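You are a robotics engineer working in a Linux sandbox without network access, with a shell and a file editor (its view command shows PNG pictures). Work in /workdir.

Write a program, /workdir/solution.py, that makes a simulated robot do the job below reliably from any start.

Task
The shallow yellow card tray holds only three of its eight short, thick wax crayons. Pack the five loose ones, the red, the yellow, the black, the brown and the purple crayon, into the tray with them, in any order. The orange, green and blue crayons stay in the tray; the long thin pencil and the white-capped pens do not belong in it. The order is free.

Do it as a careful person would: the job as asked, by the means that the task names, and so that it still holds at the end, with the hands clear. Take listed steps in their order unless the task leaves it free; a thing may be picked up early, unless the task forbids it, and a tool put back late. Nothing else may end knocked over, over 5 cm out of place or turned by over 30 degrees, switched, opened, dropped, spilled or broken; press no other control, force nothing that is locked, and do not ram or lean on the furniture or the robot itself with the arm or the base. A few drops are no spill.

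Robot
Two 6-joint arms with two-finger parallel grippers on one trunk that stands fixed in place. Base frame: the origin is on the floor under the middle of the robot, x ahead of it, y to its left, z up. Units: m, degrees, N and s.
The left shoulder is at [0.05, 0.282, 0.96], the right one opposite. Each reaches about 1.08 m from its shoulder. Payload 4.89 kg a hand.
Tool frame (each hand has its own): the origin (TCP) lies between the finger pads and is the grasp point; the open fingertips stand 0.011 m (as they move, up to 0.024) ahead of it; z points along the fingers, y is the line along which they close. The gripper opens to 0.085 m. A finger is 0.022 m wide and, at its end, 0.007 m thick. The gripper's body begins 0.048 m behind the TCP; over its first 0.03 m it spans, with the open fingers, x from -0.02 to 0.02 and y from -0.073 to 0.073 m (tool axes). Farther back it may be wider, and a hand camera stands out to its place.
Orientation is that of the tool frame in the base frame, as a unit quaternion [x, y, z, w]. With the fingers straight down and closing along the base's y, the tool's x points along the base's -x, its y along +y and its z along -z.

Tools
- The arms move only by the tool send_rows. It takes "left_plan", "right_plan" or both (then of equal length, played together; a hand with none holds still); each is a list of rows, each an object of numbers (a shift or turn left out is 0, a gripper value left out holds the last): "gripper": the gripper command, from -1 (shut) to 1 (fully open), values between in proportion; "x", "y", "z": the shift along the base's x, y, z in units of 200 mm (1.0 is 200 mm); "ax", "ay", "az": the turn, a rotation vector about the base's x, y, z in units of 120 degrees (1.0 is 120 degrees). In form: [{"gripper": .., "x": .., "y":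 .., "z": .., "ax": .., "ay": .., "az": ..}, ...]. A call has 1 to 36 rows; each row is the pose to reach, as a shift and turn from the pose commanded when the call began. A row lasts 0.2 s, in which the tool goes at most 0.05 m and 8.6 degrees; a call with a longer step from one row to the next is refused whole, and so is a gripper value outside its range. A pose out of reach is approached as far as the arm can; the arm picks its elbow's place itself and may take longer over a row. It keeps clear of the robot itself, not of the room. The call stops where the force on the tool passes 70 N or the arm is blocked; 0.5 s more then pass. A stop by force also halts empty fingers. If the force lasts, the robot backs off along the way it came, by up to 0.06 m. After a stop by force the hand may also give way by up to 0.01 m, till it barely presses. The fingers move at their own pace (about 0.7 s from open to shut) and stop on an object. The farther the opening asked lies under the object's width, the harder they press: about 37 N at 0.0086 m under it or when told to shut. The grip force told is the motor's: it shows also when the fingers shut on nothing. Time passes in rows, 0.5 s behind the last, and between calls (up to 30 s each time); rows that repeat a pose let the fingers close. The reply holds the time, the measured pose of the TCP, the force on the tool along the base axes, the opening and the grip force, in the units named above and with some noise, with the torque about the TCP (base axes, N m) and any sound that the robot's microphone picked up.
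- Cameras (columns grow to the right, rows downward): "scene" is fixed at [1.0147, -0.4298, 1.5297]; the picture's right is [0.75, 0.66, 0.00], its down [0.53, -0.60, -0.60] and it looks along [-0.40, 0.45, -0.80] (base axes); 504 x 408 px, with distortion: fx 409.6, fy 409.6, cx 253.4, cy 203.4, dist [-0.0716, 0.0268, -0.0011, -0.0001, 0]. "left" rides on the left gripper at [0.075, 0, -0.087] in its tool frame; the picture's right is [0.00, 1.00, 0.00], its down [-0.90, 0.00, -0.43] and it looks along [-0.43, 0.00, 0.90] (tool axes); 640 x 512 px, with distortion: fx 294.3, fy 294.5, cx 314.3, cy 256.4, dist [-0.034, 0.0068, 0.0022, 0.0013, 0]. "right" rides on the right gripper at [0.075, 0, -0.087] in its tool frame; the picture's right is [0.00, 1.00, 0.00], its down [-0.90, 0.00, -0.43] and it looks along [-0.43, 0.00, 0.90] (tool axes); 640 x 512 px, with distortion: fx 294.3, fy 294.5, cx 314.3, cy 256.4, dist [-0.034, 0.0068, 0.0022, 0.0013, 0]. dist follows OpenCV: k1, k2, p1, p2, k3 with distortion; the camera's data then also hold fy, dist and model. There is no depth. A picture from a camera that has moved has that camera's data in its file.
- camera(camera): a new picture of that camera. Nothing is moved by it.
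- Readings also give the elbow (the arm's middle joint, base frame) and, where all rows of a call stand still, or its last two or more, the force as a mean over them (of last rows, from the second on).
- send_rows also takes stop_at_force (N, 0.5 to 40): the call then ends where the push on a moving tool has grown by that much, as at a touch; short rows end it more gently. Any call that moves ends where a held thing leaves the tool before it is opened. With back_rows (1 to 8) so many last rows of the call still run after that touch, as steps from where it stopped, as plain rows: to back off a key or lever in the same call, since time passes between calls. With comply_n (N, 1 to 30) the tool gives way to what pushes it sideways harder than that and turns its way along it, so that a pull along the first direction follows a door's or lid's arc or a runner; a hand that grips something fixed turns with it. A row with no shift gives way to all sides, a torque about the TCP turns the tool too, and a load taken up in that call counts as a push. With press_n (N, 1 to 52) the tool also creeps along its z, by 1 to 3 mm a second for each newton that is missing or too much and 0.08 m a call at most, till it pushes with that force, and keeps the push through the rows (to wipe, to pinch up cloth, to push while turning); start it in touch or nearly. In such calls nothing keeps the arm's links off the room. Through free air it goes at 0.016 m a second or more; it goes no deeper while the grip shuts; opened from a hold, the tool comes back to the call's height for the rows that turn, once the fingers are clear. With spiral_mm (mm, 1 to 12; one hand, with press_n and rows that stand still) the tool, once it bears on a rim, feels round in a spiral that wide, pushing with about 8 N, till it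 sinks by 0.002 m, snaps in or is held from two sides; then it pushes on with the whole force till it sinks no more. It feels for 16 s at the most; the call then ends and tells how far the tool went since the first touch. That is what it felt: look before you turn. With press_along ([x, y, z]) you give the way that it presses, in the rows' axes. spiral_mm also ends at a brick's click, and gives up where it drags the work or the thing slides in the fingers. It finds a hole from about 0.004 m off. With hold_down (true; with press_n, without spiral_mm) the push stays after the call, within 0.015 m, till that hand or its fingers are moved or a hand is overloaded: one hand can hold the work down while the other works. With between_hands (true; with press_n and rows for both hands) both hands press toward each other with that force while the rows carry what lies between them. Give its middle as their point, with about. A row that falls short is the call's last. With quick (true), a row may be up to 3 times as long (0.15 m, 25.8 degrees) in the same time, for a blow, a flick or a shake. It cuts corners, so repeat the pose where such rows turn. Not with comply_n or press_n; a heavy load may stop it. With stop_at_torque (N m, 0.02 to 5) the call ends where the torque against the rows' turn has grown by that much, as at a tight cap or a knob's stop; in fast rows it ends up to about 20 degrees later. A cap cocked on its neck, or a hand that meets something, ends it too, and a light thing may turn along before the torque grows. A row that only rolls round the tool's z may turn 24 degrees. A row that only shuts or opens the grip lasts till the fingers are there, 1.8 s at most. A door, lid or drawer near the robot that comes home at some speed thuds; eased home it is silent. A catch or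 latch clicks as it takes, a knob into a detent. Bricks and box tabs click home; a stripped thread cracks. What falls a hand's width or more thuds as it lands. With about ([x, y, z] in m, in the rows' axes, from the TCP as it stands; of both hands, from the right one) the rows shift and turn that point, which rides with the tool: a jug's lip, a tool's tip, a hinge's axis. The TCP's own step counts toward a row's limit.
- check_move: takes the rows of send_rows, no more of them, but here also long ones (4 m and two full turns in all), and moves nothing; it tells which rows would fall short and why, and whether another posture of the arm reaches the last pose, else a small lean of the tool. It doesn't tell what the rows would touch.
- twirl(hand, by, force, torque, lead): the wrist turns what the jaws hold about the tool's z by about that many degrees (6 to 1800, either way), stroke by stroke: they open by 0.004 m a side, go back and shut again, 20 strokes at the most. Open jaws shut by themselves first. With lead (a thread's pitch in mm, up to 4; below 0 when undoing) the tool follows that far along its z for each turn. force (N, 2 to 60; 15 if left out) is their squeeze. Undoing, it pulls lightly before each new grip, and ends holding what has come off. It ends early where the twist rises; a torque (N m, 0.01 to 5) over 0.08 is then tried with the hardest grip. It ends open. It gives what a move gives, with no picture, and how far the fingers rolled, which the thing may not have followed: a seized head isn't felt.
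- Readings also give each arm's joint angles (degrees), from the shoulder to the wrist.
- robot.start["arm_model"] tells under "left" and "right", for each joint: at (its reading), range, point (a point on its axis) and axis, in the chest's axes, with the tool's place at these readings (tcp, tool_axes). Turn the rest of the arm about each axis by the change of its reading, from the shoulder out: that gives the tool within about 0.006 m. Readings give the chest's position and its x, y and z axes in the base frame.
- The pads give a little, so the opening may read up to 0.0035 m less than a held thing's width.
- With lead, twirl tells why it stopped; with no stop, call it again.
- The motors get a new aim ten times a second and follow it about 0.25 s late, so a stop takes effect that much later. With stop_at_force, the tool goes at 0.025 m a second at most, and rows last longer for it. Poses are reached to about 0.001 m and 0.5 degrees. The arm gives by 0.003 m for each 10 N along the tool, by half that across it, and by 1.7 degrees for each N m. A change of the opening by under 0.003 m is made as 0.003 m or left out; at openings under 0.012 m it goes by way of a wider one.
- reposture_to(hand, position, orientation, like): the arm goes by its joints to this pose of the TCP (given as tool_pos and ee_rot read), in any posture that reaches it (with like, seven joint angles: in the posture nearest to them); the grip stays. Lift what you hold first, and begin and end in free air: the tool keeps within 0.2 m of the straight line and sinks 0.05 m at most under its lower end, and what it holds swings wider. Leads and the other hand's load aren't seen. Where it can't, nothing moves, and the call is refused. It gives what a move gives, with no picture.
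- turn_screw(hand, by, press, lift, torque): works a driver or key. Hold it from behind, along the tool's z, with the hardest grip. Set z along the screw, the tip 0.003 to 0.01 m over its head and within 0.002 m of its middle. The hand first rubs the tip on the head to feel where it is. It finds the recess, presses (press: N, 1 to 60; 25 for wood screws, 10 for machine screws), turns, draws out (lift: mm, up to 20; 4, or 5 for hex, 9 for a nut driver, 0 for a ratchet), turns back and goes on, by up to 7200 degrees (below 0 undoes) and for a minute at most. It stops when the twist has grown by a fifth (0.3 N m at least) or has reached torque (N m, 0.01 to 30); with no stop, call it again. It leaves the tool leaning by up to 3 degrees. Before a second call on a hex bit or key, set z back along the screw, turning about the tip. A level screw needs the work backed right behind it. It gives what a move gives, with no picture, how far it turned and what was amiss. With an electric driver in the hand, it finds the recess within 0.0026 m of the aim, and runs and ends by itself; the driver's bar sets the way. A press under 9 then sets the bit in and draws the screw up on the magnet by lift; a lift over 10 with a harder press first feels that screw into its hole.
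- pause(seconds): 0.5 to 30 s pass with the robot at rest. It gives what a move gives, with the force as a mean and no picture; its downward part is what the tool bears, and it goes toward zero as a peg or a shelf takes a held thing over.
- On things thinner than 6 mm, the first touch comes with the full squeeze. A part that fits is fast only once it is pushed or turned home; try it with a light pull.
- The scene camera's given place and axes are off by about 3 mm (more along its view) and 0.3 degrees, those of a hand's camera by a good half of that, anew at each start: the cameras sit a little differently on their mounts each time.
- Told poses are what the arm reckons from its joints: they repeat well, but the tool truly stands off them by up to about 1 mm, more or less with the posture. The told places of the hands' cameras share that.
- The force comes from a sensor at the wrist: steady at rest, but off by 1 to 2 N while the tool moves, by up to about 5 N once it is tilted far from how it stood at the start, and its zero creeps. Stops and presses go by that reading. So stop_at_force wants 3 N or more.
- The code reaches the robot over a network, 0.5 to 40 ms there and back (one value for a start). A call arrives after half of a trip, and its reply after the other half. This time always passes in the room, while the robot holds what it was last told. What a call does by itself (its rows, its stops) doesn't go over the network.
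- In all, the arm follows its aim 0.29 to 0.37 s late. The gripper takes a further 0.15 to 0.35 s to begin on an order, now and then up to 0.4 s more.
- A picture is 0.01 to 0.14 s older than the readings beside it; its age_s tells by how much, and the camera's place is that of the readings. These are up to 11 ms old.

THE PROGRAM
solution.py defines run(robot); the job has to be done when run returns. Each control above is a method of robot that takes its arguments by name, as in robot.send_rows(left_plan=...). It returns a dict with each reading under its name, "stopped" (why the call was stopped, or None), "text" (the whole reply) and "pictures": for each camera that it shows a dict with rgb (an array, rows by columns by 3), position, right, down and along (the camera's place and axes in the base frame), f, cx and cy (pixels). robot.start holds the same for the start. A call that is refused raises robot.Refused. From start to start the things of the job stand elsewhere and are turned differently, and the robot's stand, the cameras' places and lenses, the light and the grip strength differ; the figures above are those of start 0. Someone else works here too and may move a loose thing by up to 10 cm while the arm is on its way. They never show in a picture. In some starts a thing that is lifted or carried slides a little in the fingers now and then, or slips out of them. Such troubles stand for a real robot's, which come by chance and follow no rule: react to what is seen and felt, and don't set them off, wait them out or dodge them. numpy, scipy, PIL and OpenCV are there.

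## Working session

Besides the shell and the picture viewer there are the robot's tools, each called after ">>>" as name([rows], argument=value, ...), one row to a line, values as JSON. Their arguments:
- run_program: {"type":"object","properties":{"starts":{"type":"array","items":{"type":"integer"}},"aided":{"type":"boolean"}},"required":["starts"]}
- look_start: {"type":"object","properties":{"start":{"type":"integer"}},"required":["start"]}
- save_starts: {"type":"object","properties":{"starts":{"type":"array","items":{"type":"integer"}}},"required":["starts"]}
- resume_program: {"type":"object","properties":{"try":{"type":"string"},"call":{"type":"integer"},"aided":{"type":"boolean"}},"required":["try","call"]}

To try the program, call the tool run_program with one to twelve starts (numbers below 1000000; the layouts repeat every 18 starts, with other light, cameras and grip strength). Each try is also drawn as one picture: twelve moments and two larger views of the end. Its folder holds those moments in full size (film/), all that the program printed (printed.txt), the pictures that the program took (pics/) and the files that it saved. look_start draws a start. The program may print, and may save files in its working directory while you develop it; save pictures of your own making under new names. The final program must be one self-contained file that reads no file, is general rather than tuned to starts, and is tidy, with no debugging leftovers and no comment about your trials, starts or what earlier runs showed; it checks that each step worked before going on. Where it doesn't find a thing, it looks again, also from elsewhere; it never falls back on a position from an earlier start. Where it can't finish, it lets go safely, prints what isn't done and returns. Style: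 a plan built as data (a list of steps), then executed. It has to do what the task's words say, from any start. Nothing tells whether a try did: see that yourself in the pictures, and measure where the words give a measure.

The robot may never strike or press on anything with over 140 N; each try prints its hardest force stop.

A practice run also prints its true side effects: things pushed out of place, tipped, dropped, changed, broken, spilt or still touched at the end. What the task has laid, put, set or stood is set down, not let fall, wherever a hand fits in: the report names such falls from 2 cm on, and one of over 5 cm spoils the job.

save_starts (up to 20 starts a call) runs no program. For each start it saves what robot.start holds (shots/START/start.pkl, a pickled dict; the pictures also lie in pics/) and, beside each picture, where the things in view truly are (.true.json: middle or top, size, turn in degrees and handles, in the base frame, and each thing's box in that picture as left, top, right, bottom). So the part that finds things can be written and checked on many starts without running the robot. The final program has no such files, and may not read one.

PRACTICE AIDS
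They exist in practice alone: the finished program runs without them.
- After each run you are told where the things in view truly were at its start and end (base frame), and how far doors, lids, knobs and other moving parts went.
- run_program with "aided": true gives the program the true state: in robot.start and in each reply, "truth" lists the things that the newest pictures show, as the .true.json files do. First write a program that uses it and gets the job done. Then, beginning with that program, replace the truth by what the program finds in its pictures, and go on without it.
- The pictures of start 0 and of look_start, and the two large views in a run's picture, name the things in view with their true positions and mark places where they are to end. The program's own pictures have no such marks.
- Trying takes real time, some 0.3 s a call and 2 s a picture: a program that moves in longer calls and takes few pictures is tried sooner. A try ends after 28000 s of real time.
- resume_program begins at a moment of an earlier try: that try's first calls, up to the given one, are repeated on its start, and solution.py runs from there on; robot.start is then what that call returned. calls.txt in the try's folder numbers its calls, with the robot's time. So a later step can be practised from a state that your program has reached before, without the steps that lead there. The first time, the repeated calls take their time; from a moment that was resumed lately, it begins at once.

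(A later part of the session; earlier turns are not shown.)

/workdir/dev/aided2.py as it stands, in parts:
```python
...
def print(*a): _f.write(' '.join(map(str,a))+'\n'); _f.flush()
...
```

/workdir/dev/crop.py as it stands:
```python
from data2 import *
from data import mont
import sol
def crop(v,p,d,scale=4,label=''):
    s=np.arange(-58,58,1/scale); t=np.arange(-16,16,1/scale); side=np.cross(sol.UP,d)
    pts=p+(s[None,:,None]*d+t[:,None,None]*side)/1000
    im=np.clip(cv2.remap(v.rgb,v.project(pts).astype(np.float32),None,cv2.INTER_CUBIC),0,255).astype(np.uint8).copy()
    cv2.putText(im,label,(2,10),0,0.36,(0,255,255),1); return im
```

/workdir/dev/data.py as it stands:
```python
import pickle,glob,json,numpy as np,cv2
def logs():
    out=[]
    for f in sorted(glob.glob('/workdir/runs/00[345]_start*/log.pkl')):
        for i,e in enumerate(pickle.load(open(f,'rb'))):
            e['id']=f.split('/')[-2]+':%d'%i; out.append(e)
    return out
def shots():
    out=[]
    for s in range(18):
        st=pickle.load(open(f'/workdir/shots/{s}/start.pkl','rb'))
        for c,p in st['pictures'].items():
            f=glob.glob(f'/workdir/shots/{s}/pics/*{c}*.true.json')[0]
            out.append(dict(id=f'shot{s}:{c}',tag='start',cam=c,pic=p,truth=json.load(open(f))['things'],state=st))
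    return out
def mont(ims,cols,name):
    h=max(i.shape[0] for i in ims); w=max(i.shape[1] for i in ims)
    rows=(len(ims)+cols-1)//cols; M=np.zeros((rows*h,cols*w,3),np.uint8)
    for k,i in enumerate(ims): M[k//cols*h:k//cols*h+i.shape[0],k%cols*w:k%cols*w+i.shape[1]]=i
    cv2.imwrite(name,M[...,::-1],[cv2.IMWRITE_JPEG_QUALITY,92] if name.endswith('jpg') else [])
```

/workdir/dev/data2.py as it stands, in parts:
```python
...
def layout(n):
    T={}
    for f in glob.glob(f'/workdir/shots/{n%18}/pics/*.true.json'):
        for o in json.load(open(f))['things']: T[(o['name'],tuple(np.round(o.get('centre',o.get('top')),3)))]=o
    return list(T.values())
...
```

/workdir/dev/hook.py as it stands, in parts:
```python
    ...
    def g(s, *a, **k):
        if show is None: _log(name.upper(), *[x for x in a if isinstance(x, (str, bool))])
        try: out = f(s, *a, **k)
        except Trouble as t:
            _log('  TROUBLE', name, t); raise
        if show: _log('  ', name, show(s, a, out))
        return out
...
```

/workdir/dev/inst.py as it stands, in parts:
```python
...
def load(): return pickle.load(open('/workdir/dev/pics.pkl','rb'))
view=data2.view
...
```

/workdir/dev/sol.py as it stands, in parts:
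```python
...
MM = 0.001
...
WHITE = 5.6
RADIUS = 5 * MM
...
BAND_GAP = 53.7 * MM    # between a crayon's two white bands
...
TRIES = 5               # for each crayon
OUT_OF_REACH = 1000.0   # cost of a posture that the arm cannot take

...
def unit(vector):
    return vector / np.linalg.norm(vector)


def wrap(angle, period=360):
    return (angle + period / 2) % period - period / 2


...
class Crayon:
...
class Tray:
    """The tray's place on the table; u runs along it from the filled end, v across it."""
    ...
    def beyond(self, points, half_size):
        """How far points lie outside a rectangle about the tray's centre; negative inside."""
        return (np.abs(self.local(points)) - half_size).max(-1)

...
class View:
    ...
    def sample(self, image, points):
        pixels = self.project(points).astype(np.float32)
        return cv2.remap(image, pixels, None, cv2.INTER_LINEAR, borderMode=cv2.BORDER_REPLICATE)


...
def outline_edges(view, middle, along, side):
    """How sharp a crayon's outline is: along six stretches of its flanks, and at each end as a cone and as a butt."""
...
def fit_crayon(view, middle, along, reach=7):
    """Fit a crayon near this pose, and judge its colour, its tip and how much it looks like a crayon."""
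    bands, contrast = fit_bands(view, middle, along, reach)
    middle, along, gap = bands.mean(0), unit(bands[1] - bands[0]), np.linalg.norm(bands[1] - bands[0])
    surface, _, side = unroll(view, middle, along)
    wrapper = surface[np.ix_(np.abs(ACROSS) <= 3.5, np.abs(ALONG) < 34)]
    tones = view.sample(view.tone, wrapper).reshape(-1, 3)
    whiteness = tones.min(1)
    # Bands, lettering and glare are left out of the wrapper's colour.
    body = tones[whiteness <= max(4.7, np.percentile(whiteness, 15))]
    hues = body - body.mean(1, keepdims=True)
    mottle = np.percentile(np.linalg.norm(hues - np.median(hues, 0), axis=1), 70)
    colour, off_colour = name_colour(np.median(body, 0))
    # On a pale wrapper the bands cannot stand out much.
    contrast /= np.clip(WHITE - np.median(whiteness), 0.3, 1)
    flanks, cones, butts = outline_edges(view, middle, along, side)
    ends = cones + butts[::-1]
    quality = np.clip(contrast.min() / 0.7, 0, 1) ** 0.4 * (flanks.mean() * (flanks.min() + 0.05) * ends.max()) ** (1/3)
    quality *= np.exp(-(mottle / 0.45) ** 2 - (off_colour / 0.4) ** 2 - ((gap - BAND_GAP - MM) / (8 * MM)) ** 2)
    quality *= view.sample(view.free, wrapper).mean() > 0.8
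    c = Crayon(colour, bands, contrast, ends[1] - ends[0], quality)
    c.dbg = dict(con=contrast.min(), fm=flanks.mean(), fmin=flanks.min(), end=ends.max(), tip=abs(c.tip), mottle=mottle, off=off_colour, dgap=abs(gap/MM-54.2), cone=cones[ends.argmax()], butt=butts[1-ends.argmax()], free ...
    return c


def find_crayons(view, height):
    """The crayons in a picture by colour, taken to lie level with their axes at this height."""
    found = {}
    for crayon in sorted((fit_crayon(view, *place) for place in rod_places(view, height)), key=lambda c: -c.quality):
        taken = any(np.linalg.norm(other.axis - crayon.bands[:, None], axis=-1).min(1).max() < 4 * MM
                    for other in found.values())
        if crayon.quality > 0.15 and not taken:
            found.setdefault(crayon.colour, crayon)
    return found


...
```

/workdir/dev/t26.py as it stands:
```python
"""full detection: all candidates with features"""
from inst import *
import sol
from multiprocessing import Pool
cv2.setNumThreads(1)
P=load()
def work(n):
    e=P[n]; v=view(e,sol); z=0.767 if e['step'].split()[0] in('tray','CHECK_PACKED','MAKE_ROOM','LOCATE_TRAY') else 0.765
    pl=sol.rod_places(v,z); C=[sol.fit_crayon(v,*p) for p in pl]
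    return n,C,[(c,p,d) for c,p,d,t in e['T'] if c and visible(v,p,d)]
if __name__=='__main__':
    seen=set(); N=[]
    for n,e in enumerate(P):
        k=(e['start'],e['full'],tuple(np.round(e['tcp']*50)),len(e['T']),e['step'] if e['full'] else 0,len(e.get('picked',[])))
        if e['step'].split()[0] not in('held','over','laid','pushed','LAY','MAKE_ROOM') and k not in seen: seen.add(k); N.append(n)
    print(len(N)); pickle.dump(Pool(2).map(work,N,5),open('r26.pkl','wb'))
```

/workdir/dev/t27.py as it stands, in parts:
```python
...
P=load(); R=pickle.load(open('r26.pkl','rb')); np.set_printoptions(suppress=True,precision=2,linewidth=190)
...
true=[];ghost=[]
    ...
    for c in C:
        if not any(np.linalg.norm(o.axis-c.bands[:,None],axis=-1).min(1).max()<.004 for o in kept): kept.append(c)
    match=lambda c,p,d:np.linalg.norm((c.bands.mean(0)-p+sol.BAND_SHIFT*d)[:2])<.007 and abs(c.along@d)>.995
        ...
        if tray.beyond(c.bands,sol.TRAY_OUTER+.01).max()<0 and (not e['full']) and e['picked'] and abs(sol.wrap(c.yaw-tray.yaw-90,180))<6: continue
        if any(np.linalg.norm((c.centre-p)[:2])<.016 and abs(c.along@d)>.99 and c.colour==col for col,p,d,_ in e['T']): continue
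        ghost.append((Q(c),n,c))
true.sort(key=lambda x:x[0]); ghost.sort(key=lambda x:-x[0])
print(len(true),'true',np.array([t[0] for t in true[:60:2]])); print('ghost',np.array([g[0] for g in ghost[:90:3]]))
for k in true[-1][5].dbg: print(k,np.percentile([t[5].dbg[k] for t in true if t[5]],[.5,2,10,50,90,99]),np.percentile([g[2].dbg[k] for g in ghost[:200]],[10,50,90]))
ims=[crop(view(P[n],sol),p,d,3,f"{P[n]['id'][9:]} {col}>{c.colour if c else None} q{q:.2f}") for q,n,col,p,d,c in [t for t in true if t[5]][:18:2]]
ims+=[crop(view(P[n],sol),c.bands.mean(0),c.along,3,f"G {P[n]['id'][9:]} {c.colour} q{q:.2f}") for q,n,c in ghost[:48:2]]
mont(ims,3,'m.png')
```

View /workdir/dev/m.png

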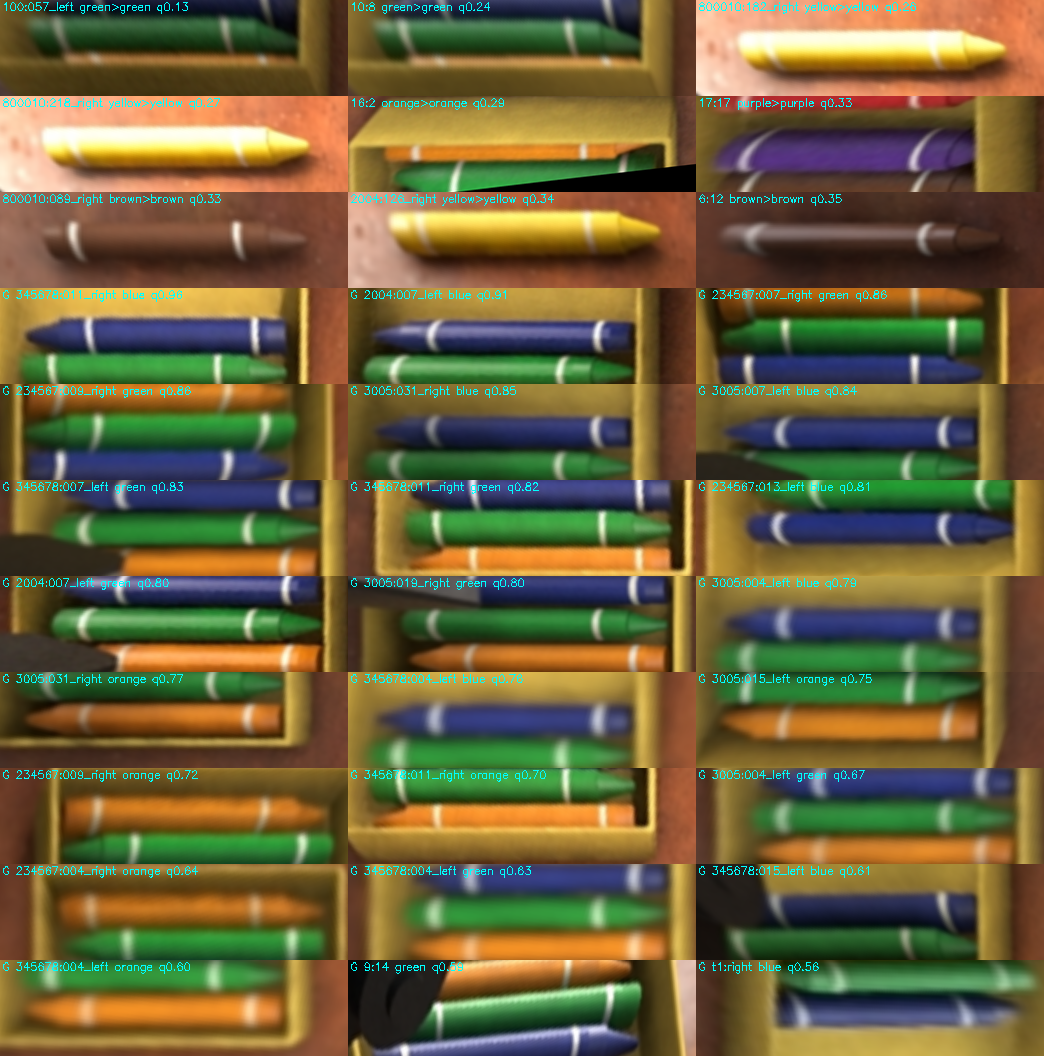

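```bash
cd /workdir/dev && python - <<'E'
s=open('t27.py').read()
s=s.replace("        ghost.append","        if c.colour in sol.STAYING and tray.beyond(c.bands,sol.TRAY_OUTER+.01).max()<0 and abs(sol.wrap(c.yaw-tray.yaw-90,180))<8: continue\n        ghost.append")
s=s.replace("[t for t in true if t[5]][:18:2]","[]").replace("ghost[:48:2]","ghost[:90:3]")
open('t27.py','w').write(s)
E
python t27.py
```

```text
1328 true [0.   0.   0.   0.   0.   0.   0.   0.   0.   0.   0.   0.   0.   0.   0.   0.   0.   0.   0.   0.   0.   0.13 0.24 0.26 0.27 0.29 0.33 0.33 0.34 0.35]
ghost [0.52 0.45 0.42 0.4  0.38 0.38 0.37 0.36 0.36 0.35 0.35 0.35 0.34 0.34 0.33 0.33 0.32 0.31 0.3  0.3  0.3  0.3  0.3  0.29 0.29 0.29 0.28 0.28 0.28 0.27]
con [0.48 0.62 0.8  1.09 1.28 1.45] [0.28 0.92 1.15]
fm [0.4  0.43 0.52 0.72 0.78 0.81] [0.35 0.47 0.6 ]
fmin [0.18 0.26 0.38 0.67 0.76 0.78] [0.15 0.29 0.46]
end [0.61 0.72 0.95 1.34 1.5  1.56] [0.61 0.89 1.19]
tip [0.25 0.35 0.58 0.92 1.17 1.3 ] [0.08 0.38 0.71]
mottle [0.01 0.02 0.03 0.09 0.22 0.39] [0.14 0.26 0.38]
off [0.   0.   0.01 0.04 0.09 0.17] [0.04 0.11 0.18]
dgap [0.   0.02 0.12 0.53 1.33 1.96] [0.3  1.41 3.82]
cone [0.38 0.44 0.54 0.68 0.76 0.79] [0.26 0.43 0.6 ]
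butt [0.12 0.18 0.4  0.65 0.76 0.8 ] [0.2  0.47 0.68]
free [0.99 1.   1.   1.   1.   1.  ] [0.99 1.   1.  ]
```

View /workdir/dev/m.png

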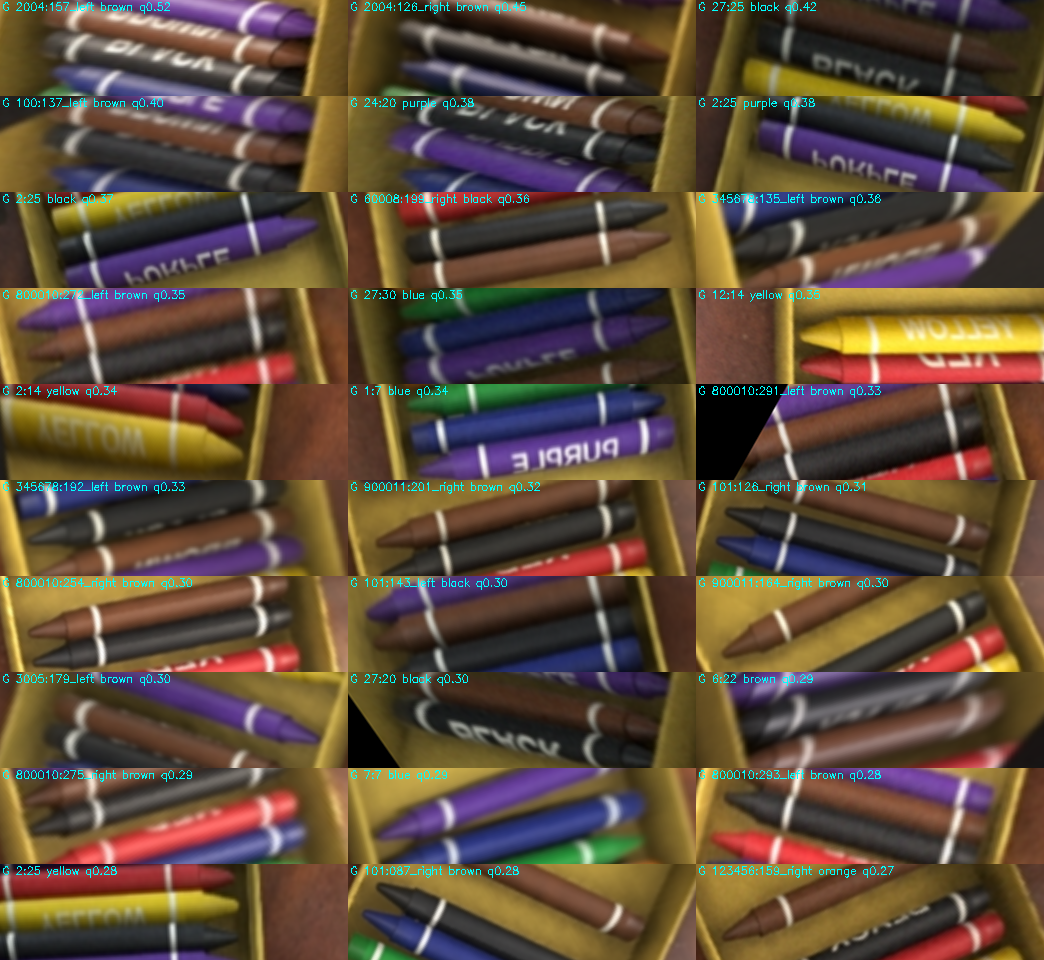

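```bash
cd /workdir/dev && python - <<'E'
s=open('t27.py').read()
s=s.replace("if not any(np.linalg.norm(o.axis-c.bands[:,None],axis=-1).min(1).max()<.004 for o in kept): kept.append(c)","if not any(np.linalg.norm(o.axis-c.bands[:,None],axis=-1).min(1).max()<.004 or np.linalg.norm(o.bands-c.bands[:,None],axis=-1).min()<.005 for o in kept): kept.append(c)")
s=s.replace("ghost[:90:3]","ghost[:60:2]")
open('t27.py','w').write(s)
E
python t27.py
```

```text
1328 true [0.   0.   0.   0.   0.   0.   0.   0.   0.   0.   0.   0.   0.   0.   0.   0.   0.   0.   0.   0.   0.   0.   0.24 0.26 0.27 0.29 0.33 0.33 0.34 0.35]
ghost [0.39 0.35 0.3  0.28 0.28 0.25 0.24 0.24 0.23 0.23 0.23 0.23 0.23 0.22 0.22 0.22 0.22 0.22 0.21 0.21 0.21 0.21 0.21 0.21 0.21 0.2  0.2  0.2  0.2  0.2 ]
con [0.48 0.62 0.81 1.09 1.28 1.45] [0.12 0.29 0.69]
fm [0.4  0.43 0.52 0.72 0.78 0.81] [0.24 0.42 0.59]
fmin [0.18 0.26 0.38 0.67 0.76 0.78] [0.04 0.21 0.46]
end [0.61 0.72 0.95 1.34 1.5  1.56] [0.46 0.7  0.98]
tip [0.25 0.35 0.58 0.92 1.17 1.3 ] [0.05 0.28 0.56]
mottle [0.01 0.02 0.03 0.09 0.22 0.39] [0.08 0.15 0.38]
off [0.   0.   0.01 0.04 0.09 0.17] [0.04 0.09 0.18]
dgap [0.   0.02 0.12 0.54 1.33 1.96] [0.28 1.66 3.87]
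cone [0.38 0.44 0.54 0.68 0.76 0.79] [0.09 0.37 0.59]
butt [0.12 0.18 0.4  0.65 0.76 0.8 ] [0.08 0.34 0.67]
free [0.99 1.   1.   1.   1.   1.  ] [0.84 1.   1.  ]
```

View /workdir/dev/m.png

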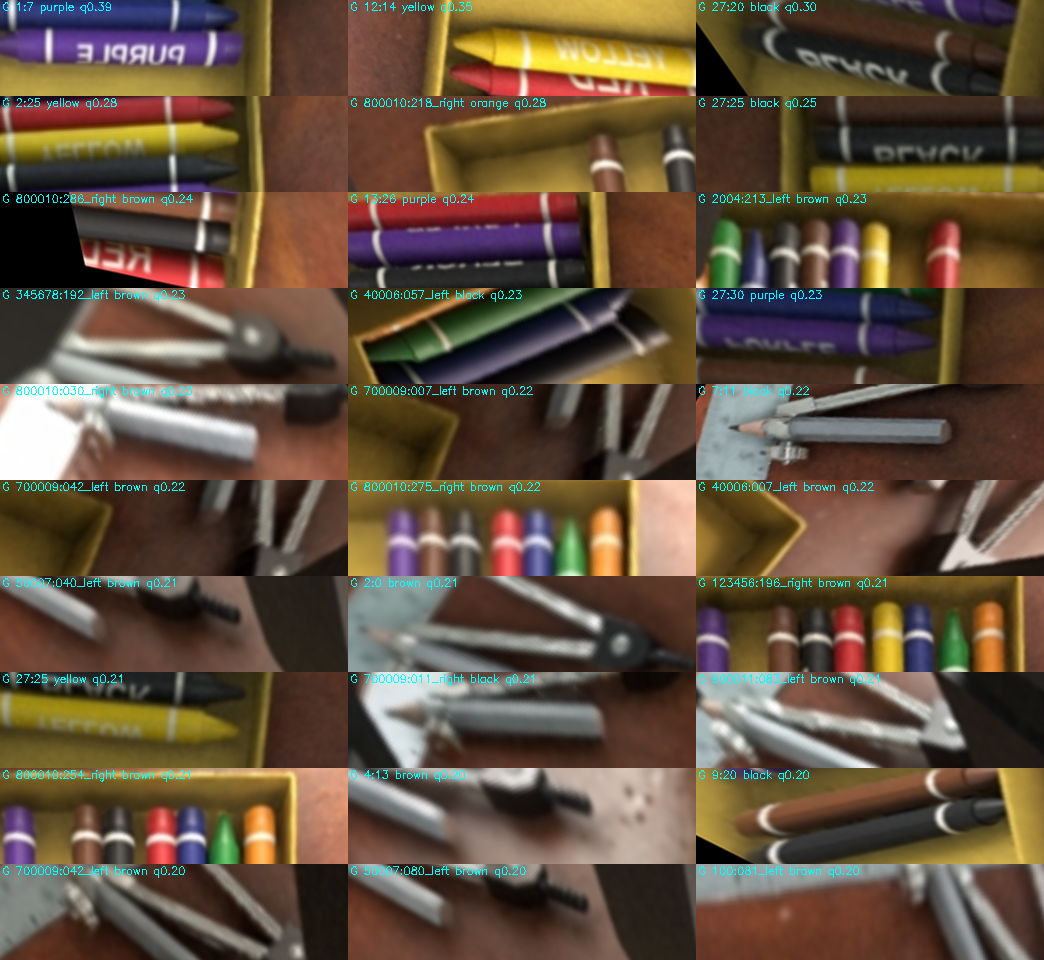

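```bash
cd /workdir/dev && cat > t28.py <<'E'
import sys; sys.argv=sys.argv[:1]
exec(open('t27.py').read().split("print(len(true)")[0])
from scipy.optimize import minimize
def F(c):
    d=c.dbg; return [np.log(np.clip(d['con']/.7,.01,1)),np.log(d['fm']),np.log(d['fmin']+.05),np.log(d['cone']+.05),np.log(d['butt']+.05),np.log(d['end']),np.log(d['tip']+.2),-d['mottle']**2,-d['off']**2,-(d['dgap']/10)**2,1]
T=[t[5] for t in true if t[5] and t[5].quality>0]; G=[g[2] for g in ghost if g[0]>0 and g[2].dbg['tip']<.85][:4000]
XT=np.array([F(c) for c in T]); XG=np.array([F(c) for c in G])
names='con fm fmin cone butt end tip mottle off dgap 1'.split()
for cols in(range(11),[0,1,3,4,7,8,9,10],[0,2,3,4,7,8,9,10],[0,1,5,7,8,9,10],[0,1,2,5,7,8,9,10],[0,2,5,7,8,9,10]):
    cols=list(cols); w=minimize(lambda w:3*np.logaddexp(0,-XT[:,cols]@w).sum()+np.logaddexp(0,XG[:,cols]@w).sum()+.01*(w[:6]**2).sum(),np.zeros(len(cols)))
    print(round(w.fun,1),dict(zip([names[k] for k in cols],w.x.round(1).tolist()))); print('   ',np.sort(XT[:,cols]@w.x)[:12],np.sort(XG[:,cols]@w.x)[::-1][:12])
E
python t28.py
```

```text
10.2 {'con': 12.6, 'fm': 7.1, 'fmin': 2.9, 'cone': 11.4, 'butt': 6.0, 'end': 4.8, 'tip': 2.2, 'mottle': 99.2, 'off': 95.9, 'dgap': 67.4, '1': 37.4}
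    [1.32 1.58 1.97 2.46 2.51 2.75 3.08 3.81 4.03 4.21 4.39 5.04] [ 0.85 -0.52 -0.86 -1.17 -1.25 -1.83 -1.85 -1.99 -2.25 -2.37 -2.6  -3.28]
35.9 {'con': 7.8, 'fm': 5.3, 'cone': 6.6, 'butt': 2.0, 'mottle': 32.2, 'off': 7.9, 'dgap': 56.6, '1': 16.4}
    [-0.1   1.19  1.23  1.56  2.    2.11  2.63  2.73  2.97  3.03  3.09  3.12] [ 2.76  2.07  0.75  0.7   0.13  0.07 -0.04 -0.15 -0.73 -0.82 -0.89 -0.93]
40.0 {'con': 7.3, 'fmin': 2.8, 'cone': 6.9, 'butt': 2.6, 'mottle': 32.5, 'off': 8.7, 'dgap': 40.5, '1': 15.8}
    [-1.26  1.27  1.32  1.43  1.88  2.13  2.23  2.47  2.56  2.56  2.71  2.89] [ 2.08  1.7   0.6   0.52  0.34  0.2   0.12 -0.04 -0.14 -0.41 -0.44 -0.68]
55.4 {'con': 7.8, 'fm': 7.4, 'end': 6.0, 'mottle': 39.2, 'off': 8.2, 'dgap': 17.3, '1': 12.1}
    [0.92 1.43 1.46 1.62 1.69 1.77 1.82 1.83 1.86 2.02 2.09 2.15] [ 1.68  1.59  1.53  1.39  0.88  0.86  0.72  0.5   0.18  0.05 -0.02 -0.2 ]
46.7 {'con': 7.2, 'fm': 5.0, 'fmin': 1.4, 'end': 5.6, 'mottle': 37.0, 'off': 8.4, 'dgap': 42.1, '1': 12.1}
    [0.16 1.33 1.42 1.53 1.97 2.09 2.18 2.2  2.25 2.3  2.35 2.4 ] [ 2.25  1.99  1.89  1.87  1.39  1.36  0.22 -0.09 -0.09 -0.11 -0.43 -0.63]
56.4 {'con': 7.0, 'fmin': 3.3, 'end': 7.1, 'mottle': 36.6, 'off': 10.4, 'dgap': 16.3, '1': 10.3}
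    [-0.79  0.25  0.94  1.46  1.5   1.71  1.71  1.83  1.85  1.97  2.15  2.16] [1.84 1.41 1.36 1.3  1.23 0.76 0.57 0.54 0.29 0.23 0.15 0.07]
```

```bash
cd /workdir/dev && python t27.py "np.clip(con/.7,0,1)**.5*(fm*(butt+.05))**.3*(fmin+.05)**.1*(cone+.05)**.55*np.exp(-(mottle/.5)**2-(off/.5)**2-(dgap/7)**2)*(free>.8)" | head -2; python - <<'E'
s=open('sol.py').read()
a=s.index("    flanks, cones, butts = outline_edges"); b=s.index("def find_crayons(")
s=s[:a]+'''    flanks, cones, butts = outline_edges(view, middle, along, side)
    ends = cones + butts[::-1]
    tip = ends.argmax()
    signs = [np.clip(contrast.min() / 0.7, 0, 1), flanks.mean(), flanks.min() + 0.05, cones[tip] + 0.05,
             butts[1 - tip] + 0.05, view.sample(view.free, wrapper).mean() > 0.8]
    flaws = np.array([mottle / 0.5, off_colour / 0.5, (gap - BAND_GAP - MM) / (7 * MM)])
    quality = np.prod(np.power(signs, [0.5, 0.3, 0.1, 0.55, 0.3, 1])) * np.exp(-flaws @ flaws)
    return Crayon(colour, bands, contrast, ends[1] - ends[0], quality)


'''+s[b:]
a=s.index("        taken = any("); b=s.index("    return found")
s=s[:a]+'''        shares_band = any(np.linalg.norm(other.bands - crayon.bands[:, None], axis=-1).min() < RADIUS
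                          for other in found.values())
        lies_on = any(np.linalg.norm(other.axis - crayon.bands[:, None], axis=-1).min(1).max() < 4 * MM
                      for other in found.values())
        if crayon.quality > LIKELY and not shares_band and not lies_on:
            found.setdefault(crayon.colour, crayon)
'''+s[b:]
s=s.replace("OUT_OF_REACH = 1000.0","LIKELY, CERTAIN = 0.24, 0.36   # how well a sighting has to match a crayon\nOUT_OF_REACH = 1000.0")
open('sol.py','w').write(s)
E
```

```text
1328 true [0.   0.   0.   0.   0.   0.   0.   0.   0.   0.   0.   0.   0.   0.   0.   0.   0.   0.   0.   0.   0.   0.17 0.23 0.23 0.24 0.25 0.26 0.27 0.27 0.28]
ghost [0.23 0.22 0.21 0.2  0.2  0.2  0.19 0.18 0.18 0.18 0.18 0.17 0.17 0.17 0.17 0.16 0.16 0.16 0.16 0.16 0.16 0.16 0.16 0.15 0.15 0.15 0.15 0.15 0.15 0.15]
```

```bash
cd /workdir/dev && cat > t29.py <<'E'
import sys
exec(open('t27.py').read().split("print(len(true)")[0])
for c in sol.COLOURS:
    print(c,'hover',np.sort([t[0] for t in true if t[5] and t[2]==c and P[t[1]]['width']<.03 and abs(t[3][1]-P[t[1]]['tcp'][1])<.02 and abs(t[3][0]-P[t[1]]['tcp'][0])<.04])[:5],'table',np.sort([t[0] for t in true if t[5] and t[2]==c and t[3][2]<.766])[:5],'tray',np.sort([t[0] for t in true if t[5] and t[2]==c and t[3][2]>.766 and P[t[1]]['step'].split()[0] in('tray','CHECK_PACKED','LOCATE_TRAY')])[:5])
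def intray(g):
    tr=[o for o in data2.layout(P[g[1]]['start']) if o['name']=='crayon tray inside'][0]; return sol.Tray(np.array(tr['top']),tr['yaw']).beyond(g[2].bands.mean(0),sol.TRAY_OUTER)<0
print([(round(float(g[0]),2),g[2].colour,P[g[1]]['step'][:5]) for g in ghost[:200] if intray(g)][:12]); print([(round(float(g[0]),2),g[2].colour) for g in ghost[:200] if not intray(g)][:12])
E
python t29.py "np.clip(con/.7,0,1)**.5*(fm*(butt+.05))**.3*(fmin+.05)**.1*(cone+.05)**.55*np.exp(-(mottle/.5)**2-(off/.5)**2-(dgap/7)**2)*(free>.8)";python t29.py "np.clip(con/1,0,1)**.55*(fm*(butt+.1))**.3*(fmin+.05)**.1*(cone+.05)**.55*np.exp(-(mottle/.45)**2-(off/.5)**2-(dgap/6)**2)*(free>.8)"
```

```text
red hover [0.42 0.42 0.47 0.48 0.5 ] table [0.34 0.36 0.36 0.38 0.38] tray [0.46 0.48 0.49 0.53 0.58]
yellow hover [0.35 0.37 0.44 0.44 0.44] table [0.23 0.23 0.23 0.24 0.29] tray [0.45 0.45 0.45 0.47 0.58]
black hover [0.51 0.51 0.52 0.52 0.54] table [0.42 0.47 0.47 0.47 0.47] tray [0.56 0.56 0.57 0.6  0.61]
brown hover [0.27 0.28 0.28 0.29 0.3 ] table [0.25 0.26 0.27 0.27 0.27] tray [0.41 0.41 0.41 0.42 0.43]
purple hover [0.56 0.58 0.63 0.63 0.63] table [0.56 0.57 0.58 0.59 0.6 ] tray [0.58 0.59 0.6  0.6  0.62]
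orange hover [0.56] table [] tray [0.43 0.44 0.46 0.48 0.48]
green hover [0.71] table [] tray [0.53 0.55 0.56 0.57 0.58]
blue hover [] table [] tray [0.54 0.58 0.61 0.61 0.61]
[(0.23, 'yellow', 'hover'), (0.22, 'orange', 'hover'), (0.22, 'red', 'tray'), (0.22, 'yellow', 'hover'), (0.21, 'yellow', 'PICK '), (0.2, 'black', 'hover'), (0.2, 'purple', 'tray'), (0.2, 'brown', 'PICK '), (0.2, 'brown', 'CHECK'), (0.2, 'brown', 'CHECK'), (0.19, 'yellow', 'tray'), (0.19, 'brown', 'hover')]
[(0.21, 'brown'), (0.19, 'brown'), (0.18, 'brown'), (0.18, 'brown'), (0.18, 'brown'), (0.18, 'brown'), (0.17, 'brown'), (0.17, 'brown'), (0.17, 'brown'), (0.16, 'brown'), (0.16, 'brown'), (0.16, 'brown')]
red hover [0.39 0.41 0.42 0.45 0.46] table [0.29 0.34 0.34 0.35 0.36] tray [0.36 0.39 0.46 0.53 0.59]
yellow hover [0.3  0.33 0.34 0.37 0.39] table [0.19 0.19 0.2  0.2  0.25] tray [0.42 0.42 0.43 0.45 0.58]
black hover [0.51 0.52 0.52 0.53 0.53] table [0.42 0.44 0.44 0.44 0.47] tray [0.51 0.53 0.54 0.55 0.56]
brown hover [0.23 0.25 0.26 0.29 0.3 ] table [0.23 0.25 0.26 0.26 0.26] tray [0.36 0.36 0.38 0.39 0.42]
purple hover [0.46 0.53 0.58 0.59 0.6 ] table [0.46 0.51 0.52 0.52 0.52] tray [0.47 0.5  0.52 0.54 0.6 ]
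orange hover [0.51] table [] tray [0.36 0.38 0.39 0.39 0.4 ]
green hover [0.72] table [] tray [0.47 0.5  0.5  0.5  0.5 ]
blue hover [] table [] tray [0.52 0.54 0.55 0.56 0.56]
[(0.21, 'orange', 'hover'), (0.19, 'black', 'hover'), (0.18, 'red', 'tray'), (0.18, 'yellow', 'hover'), (0.17, 'yellow', 'hover'), (0.17, 'brown', 'hover'), (0.16, 'yellow', 'PICK '), (0.16, 'black', 'hover'), (0.15, 'purple', 'hover'), (0.15, 'brown', 'PICK '), (0.15, 'yellow', 'tray'), (0.15, 'brown', 'CHECK')]
[(0.17, 'brown'), (0.15, 'brown'), (0.15, 'brown'), (0.15, 'brown'), (0.14, 'brown'), (0.14, 'brown'), (0.14, 'brown'), (0.14, 'brown'), (0.14, 'brown'), (0.14, 'brown'), (0.13, 'brown'), (0.13, 'brown')]
```

```bash
cd /workdir/dev && python - <<'E'
s=open('sol.py').read()
s=s.replace("contrast /= np.clip(WHITE - np.median(whiteness), 0.3, 1)","contrast /= np.clip(0.7 * (WHITE - np.median(whiteness)), 0.2, 1.1)")
s=s.replace("np.clip(contrast.min() / 0.7, 0, 1)","np.clip(contrast.min(), 0, 1)").replace("butts[1 - tip] + 0.05,","butts[1 - tip] + 0.1,").replace("[0.5, 0.3, 0.1, 0.55, 0.3, 1]","[0.65, 0.3, 0.1, 0.55, 0.3, 1]").replace("mottle / 0.5,","mottle / 0.45,")
open('sol.py','w').write(s)
s=open('t27.py').read().replace(" and c.colour==col for col,p,d,_ in e['T']"," and c.colour==col for col,p,d,_ in e['T']")
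s=s.replace("for k in true[-1][5].dbg:","for k in []:")
open('t27.py','w').write(s)
E
python t26.py && python t29.py
```

```text
502
red hover [0.41 0.41 0.43 0.46 0.47] table [0.32 0.34 0.35 0.36 0.36] tray [0.33 0.4  0.45 0.52 0.56]
yellow hover [0.31 0.32 0.39 0.39 0.4 ] table [0.19 0.2  0.2  0.21 0.23] tray [0.41 0.41 0.43 0.45 0.58]
black hover [0.5  0.51 0.51 0.52 0.52] table [0.39 0.4  0.41 0.43 0.45] tray [0.53 0.55 0.57 0.57 0.58]
brown hover [0.24 0.25 0.27 0.29 0.29] table [0.24 0.24 0.25 0.26 0.27] tray [0.35 0.37 0.37 0.38 0.41]
purple hover [0.52 0.54 0.56 0.57 0.58] table [0.46 0.47 0.48 0.48 0.51] tray [0.48 0.55 0.55 0.58 0.59]
orange hover [0.55] table [] tray [0.35 0.36 0.36 0.38 0.39]
green hover [0.72] table [] tray [0.45 0.45 0.47 0.47 0.5 ]
blue hover [] table [] tray [0.51 0.56 0.56 0.57 0.57]
[(0.19, 'red', 'tray'), (0.19, 'orange', 'hover'), (0.19, 'black', 'hover'), (0.19, 'purple', 'tray'), (0.18, 'black', 'hover'), (0.18, 'yellow', 'hover'), (0.18, 'brown', 'hover'), (0.17, 'yellow', 'PICK '), (0.17, 'yellow', 'hover'), (0.14, 'brown', 'PICK '), (0.14, 'brown', 'PICK '), (0.14, 'orange', 'hover')]
[(0.18, 'brown'), (0.18, 'brown'), (0.17, 'brown'), (0.17, 'brown'), (0.16, 'brown'), (0.15, 'brown'), (0.15, 'brown'), (0.15, 'brown'), (0.15, 'brown'), (0.14, 'brown'), (0.14, 'brown'), (0.14, 'brown')]
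```

```bash
cd /workdir/dev && python - <<'E'
s=open('sol.py').read()
s=s.replace('''    middle, along, gap = bands.mean(0), unit(bands[1] - bands[0]), np.linalg.norm(bands[1] - bands[0])
''','''    along, gap = unit(bands[1] - bands[0]), np.linalg.norm(bands[1] - bands[0])
    middle = view.eye + (bands.mean(0) - view.eye) * BAND_GAP / gap
''')
s=s.replace("(gap - BAND_GAP - MM) / (7 * MM)","(gap - BAND_GAP - 1.5 * MM) / (8 * MM)").replace("LIKELY, CERTAIN = 0.24, 0.36","LIKELY, CERTAIN = 0.2, 0.28")
open('sol.py','w').write(s)
E
cat > t30.py <<'E'
from inst import *
import sol,sol_v1
from crop import crop,mont
P=load(); O=[]
for n,e in enumerate(P):
    if e['step'].split()[0] not in('LAY','over'): continue
    v=view(e,sol); z=e['rot'].apply([0,0,1]); x=-e['rot'].apply([1,0,0]); a=sol.unit(np.cross(e['rot'].apply([0,1,0]),sol.UP)); a*=np.sign(a@x)
    m=e['tcp']+z*0.0185
    f=sol.fit_crayon(v,m,a,14); g=sol_v1.fit_crayon(v,m,a,14); sgn=-np.sign((f.bands.mean(0)-m)@a)
    O.append((f.gap*1000,g.gap*1000,*f.contrast,*g.contrast,f.tip*sgn,(f.bands[0]-g.bands[0])@a*1000,(f.bands[0]-g.bands[0])@np.cross(sol.UP,a)*1000,f.quality,n,m,a,f))
A=np.array([o[:10] for o in O]); np.set_printoptions(suppress=True,precision=2,linewidth=190)
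print('gap oldgap c0 c1 oc0 oc1 tip dband dlat q'); print(np.percentile(A,[0,1,3,10,50,90,99,100],axis=0))
ims=[]
for o in sorted(O,key=lambda o:o[3])[:9]+sorted(O,key=lambda o:-abs(o[0]-o[1]))[:3]+sorted(O,key=lambda o:o[6])[:3]:
    n,m,a,f=o[10:]; im=crop(view(P[n],sol),m,a,3,f"{P[n]['id'][9:]} g{o[0]:.1f}/{o[1]:.1f} c{o[3]:.2f} t{o[6]:.2f}")
    for b in f.bands: cv2.circle(im,(int(((b-m)@a*1000+58)*3),int(((b-m)@np.cross(sol.UP,a)*1000+16)*3)),2,(255,0,255),-1)
    ims.append(im)
mont(ims,3,'m.png')
E
python t30.py
```

```text
gap oldgap c0 c1 oc0 oc1 tip dband dlat q
[[47.5  47.33  0.61  0.3   0.43  0.08 -0.86 -0.08 -0.26  0.  ]
 [47.7  47.57  0.83  0.34  0.62  0.24 -0.8  -0.04 -0.22  0.  ]
 [48.4  48.32  0.91  0.56  0.68  0.38 -0.77 -0.04 -0.19  0.  ]
 [50.3  50.21  1.01  0.68  0.78  0.51  0.51 -0.03 -0.13  0.  ]
 [52.58 52.54  1.21  0.96  0.97  0.68  0.79 -0.02 -0.03  0.28]
 [54.15 54.11  1.42  1.17  1.15  0.93  0.97  0.    0.04  0.56]
 [54.86 54.93  1.55  1.31  1.31  1.06  1.05  0.03  0.11  0.67]
 [54.97 54.99  1.92  1.5   1.62  1.09  1.07  0.1   0.15  0.72]]
```

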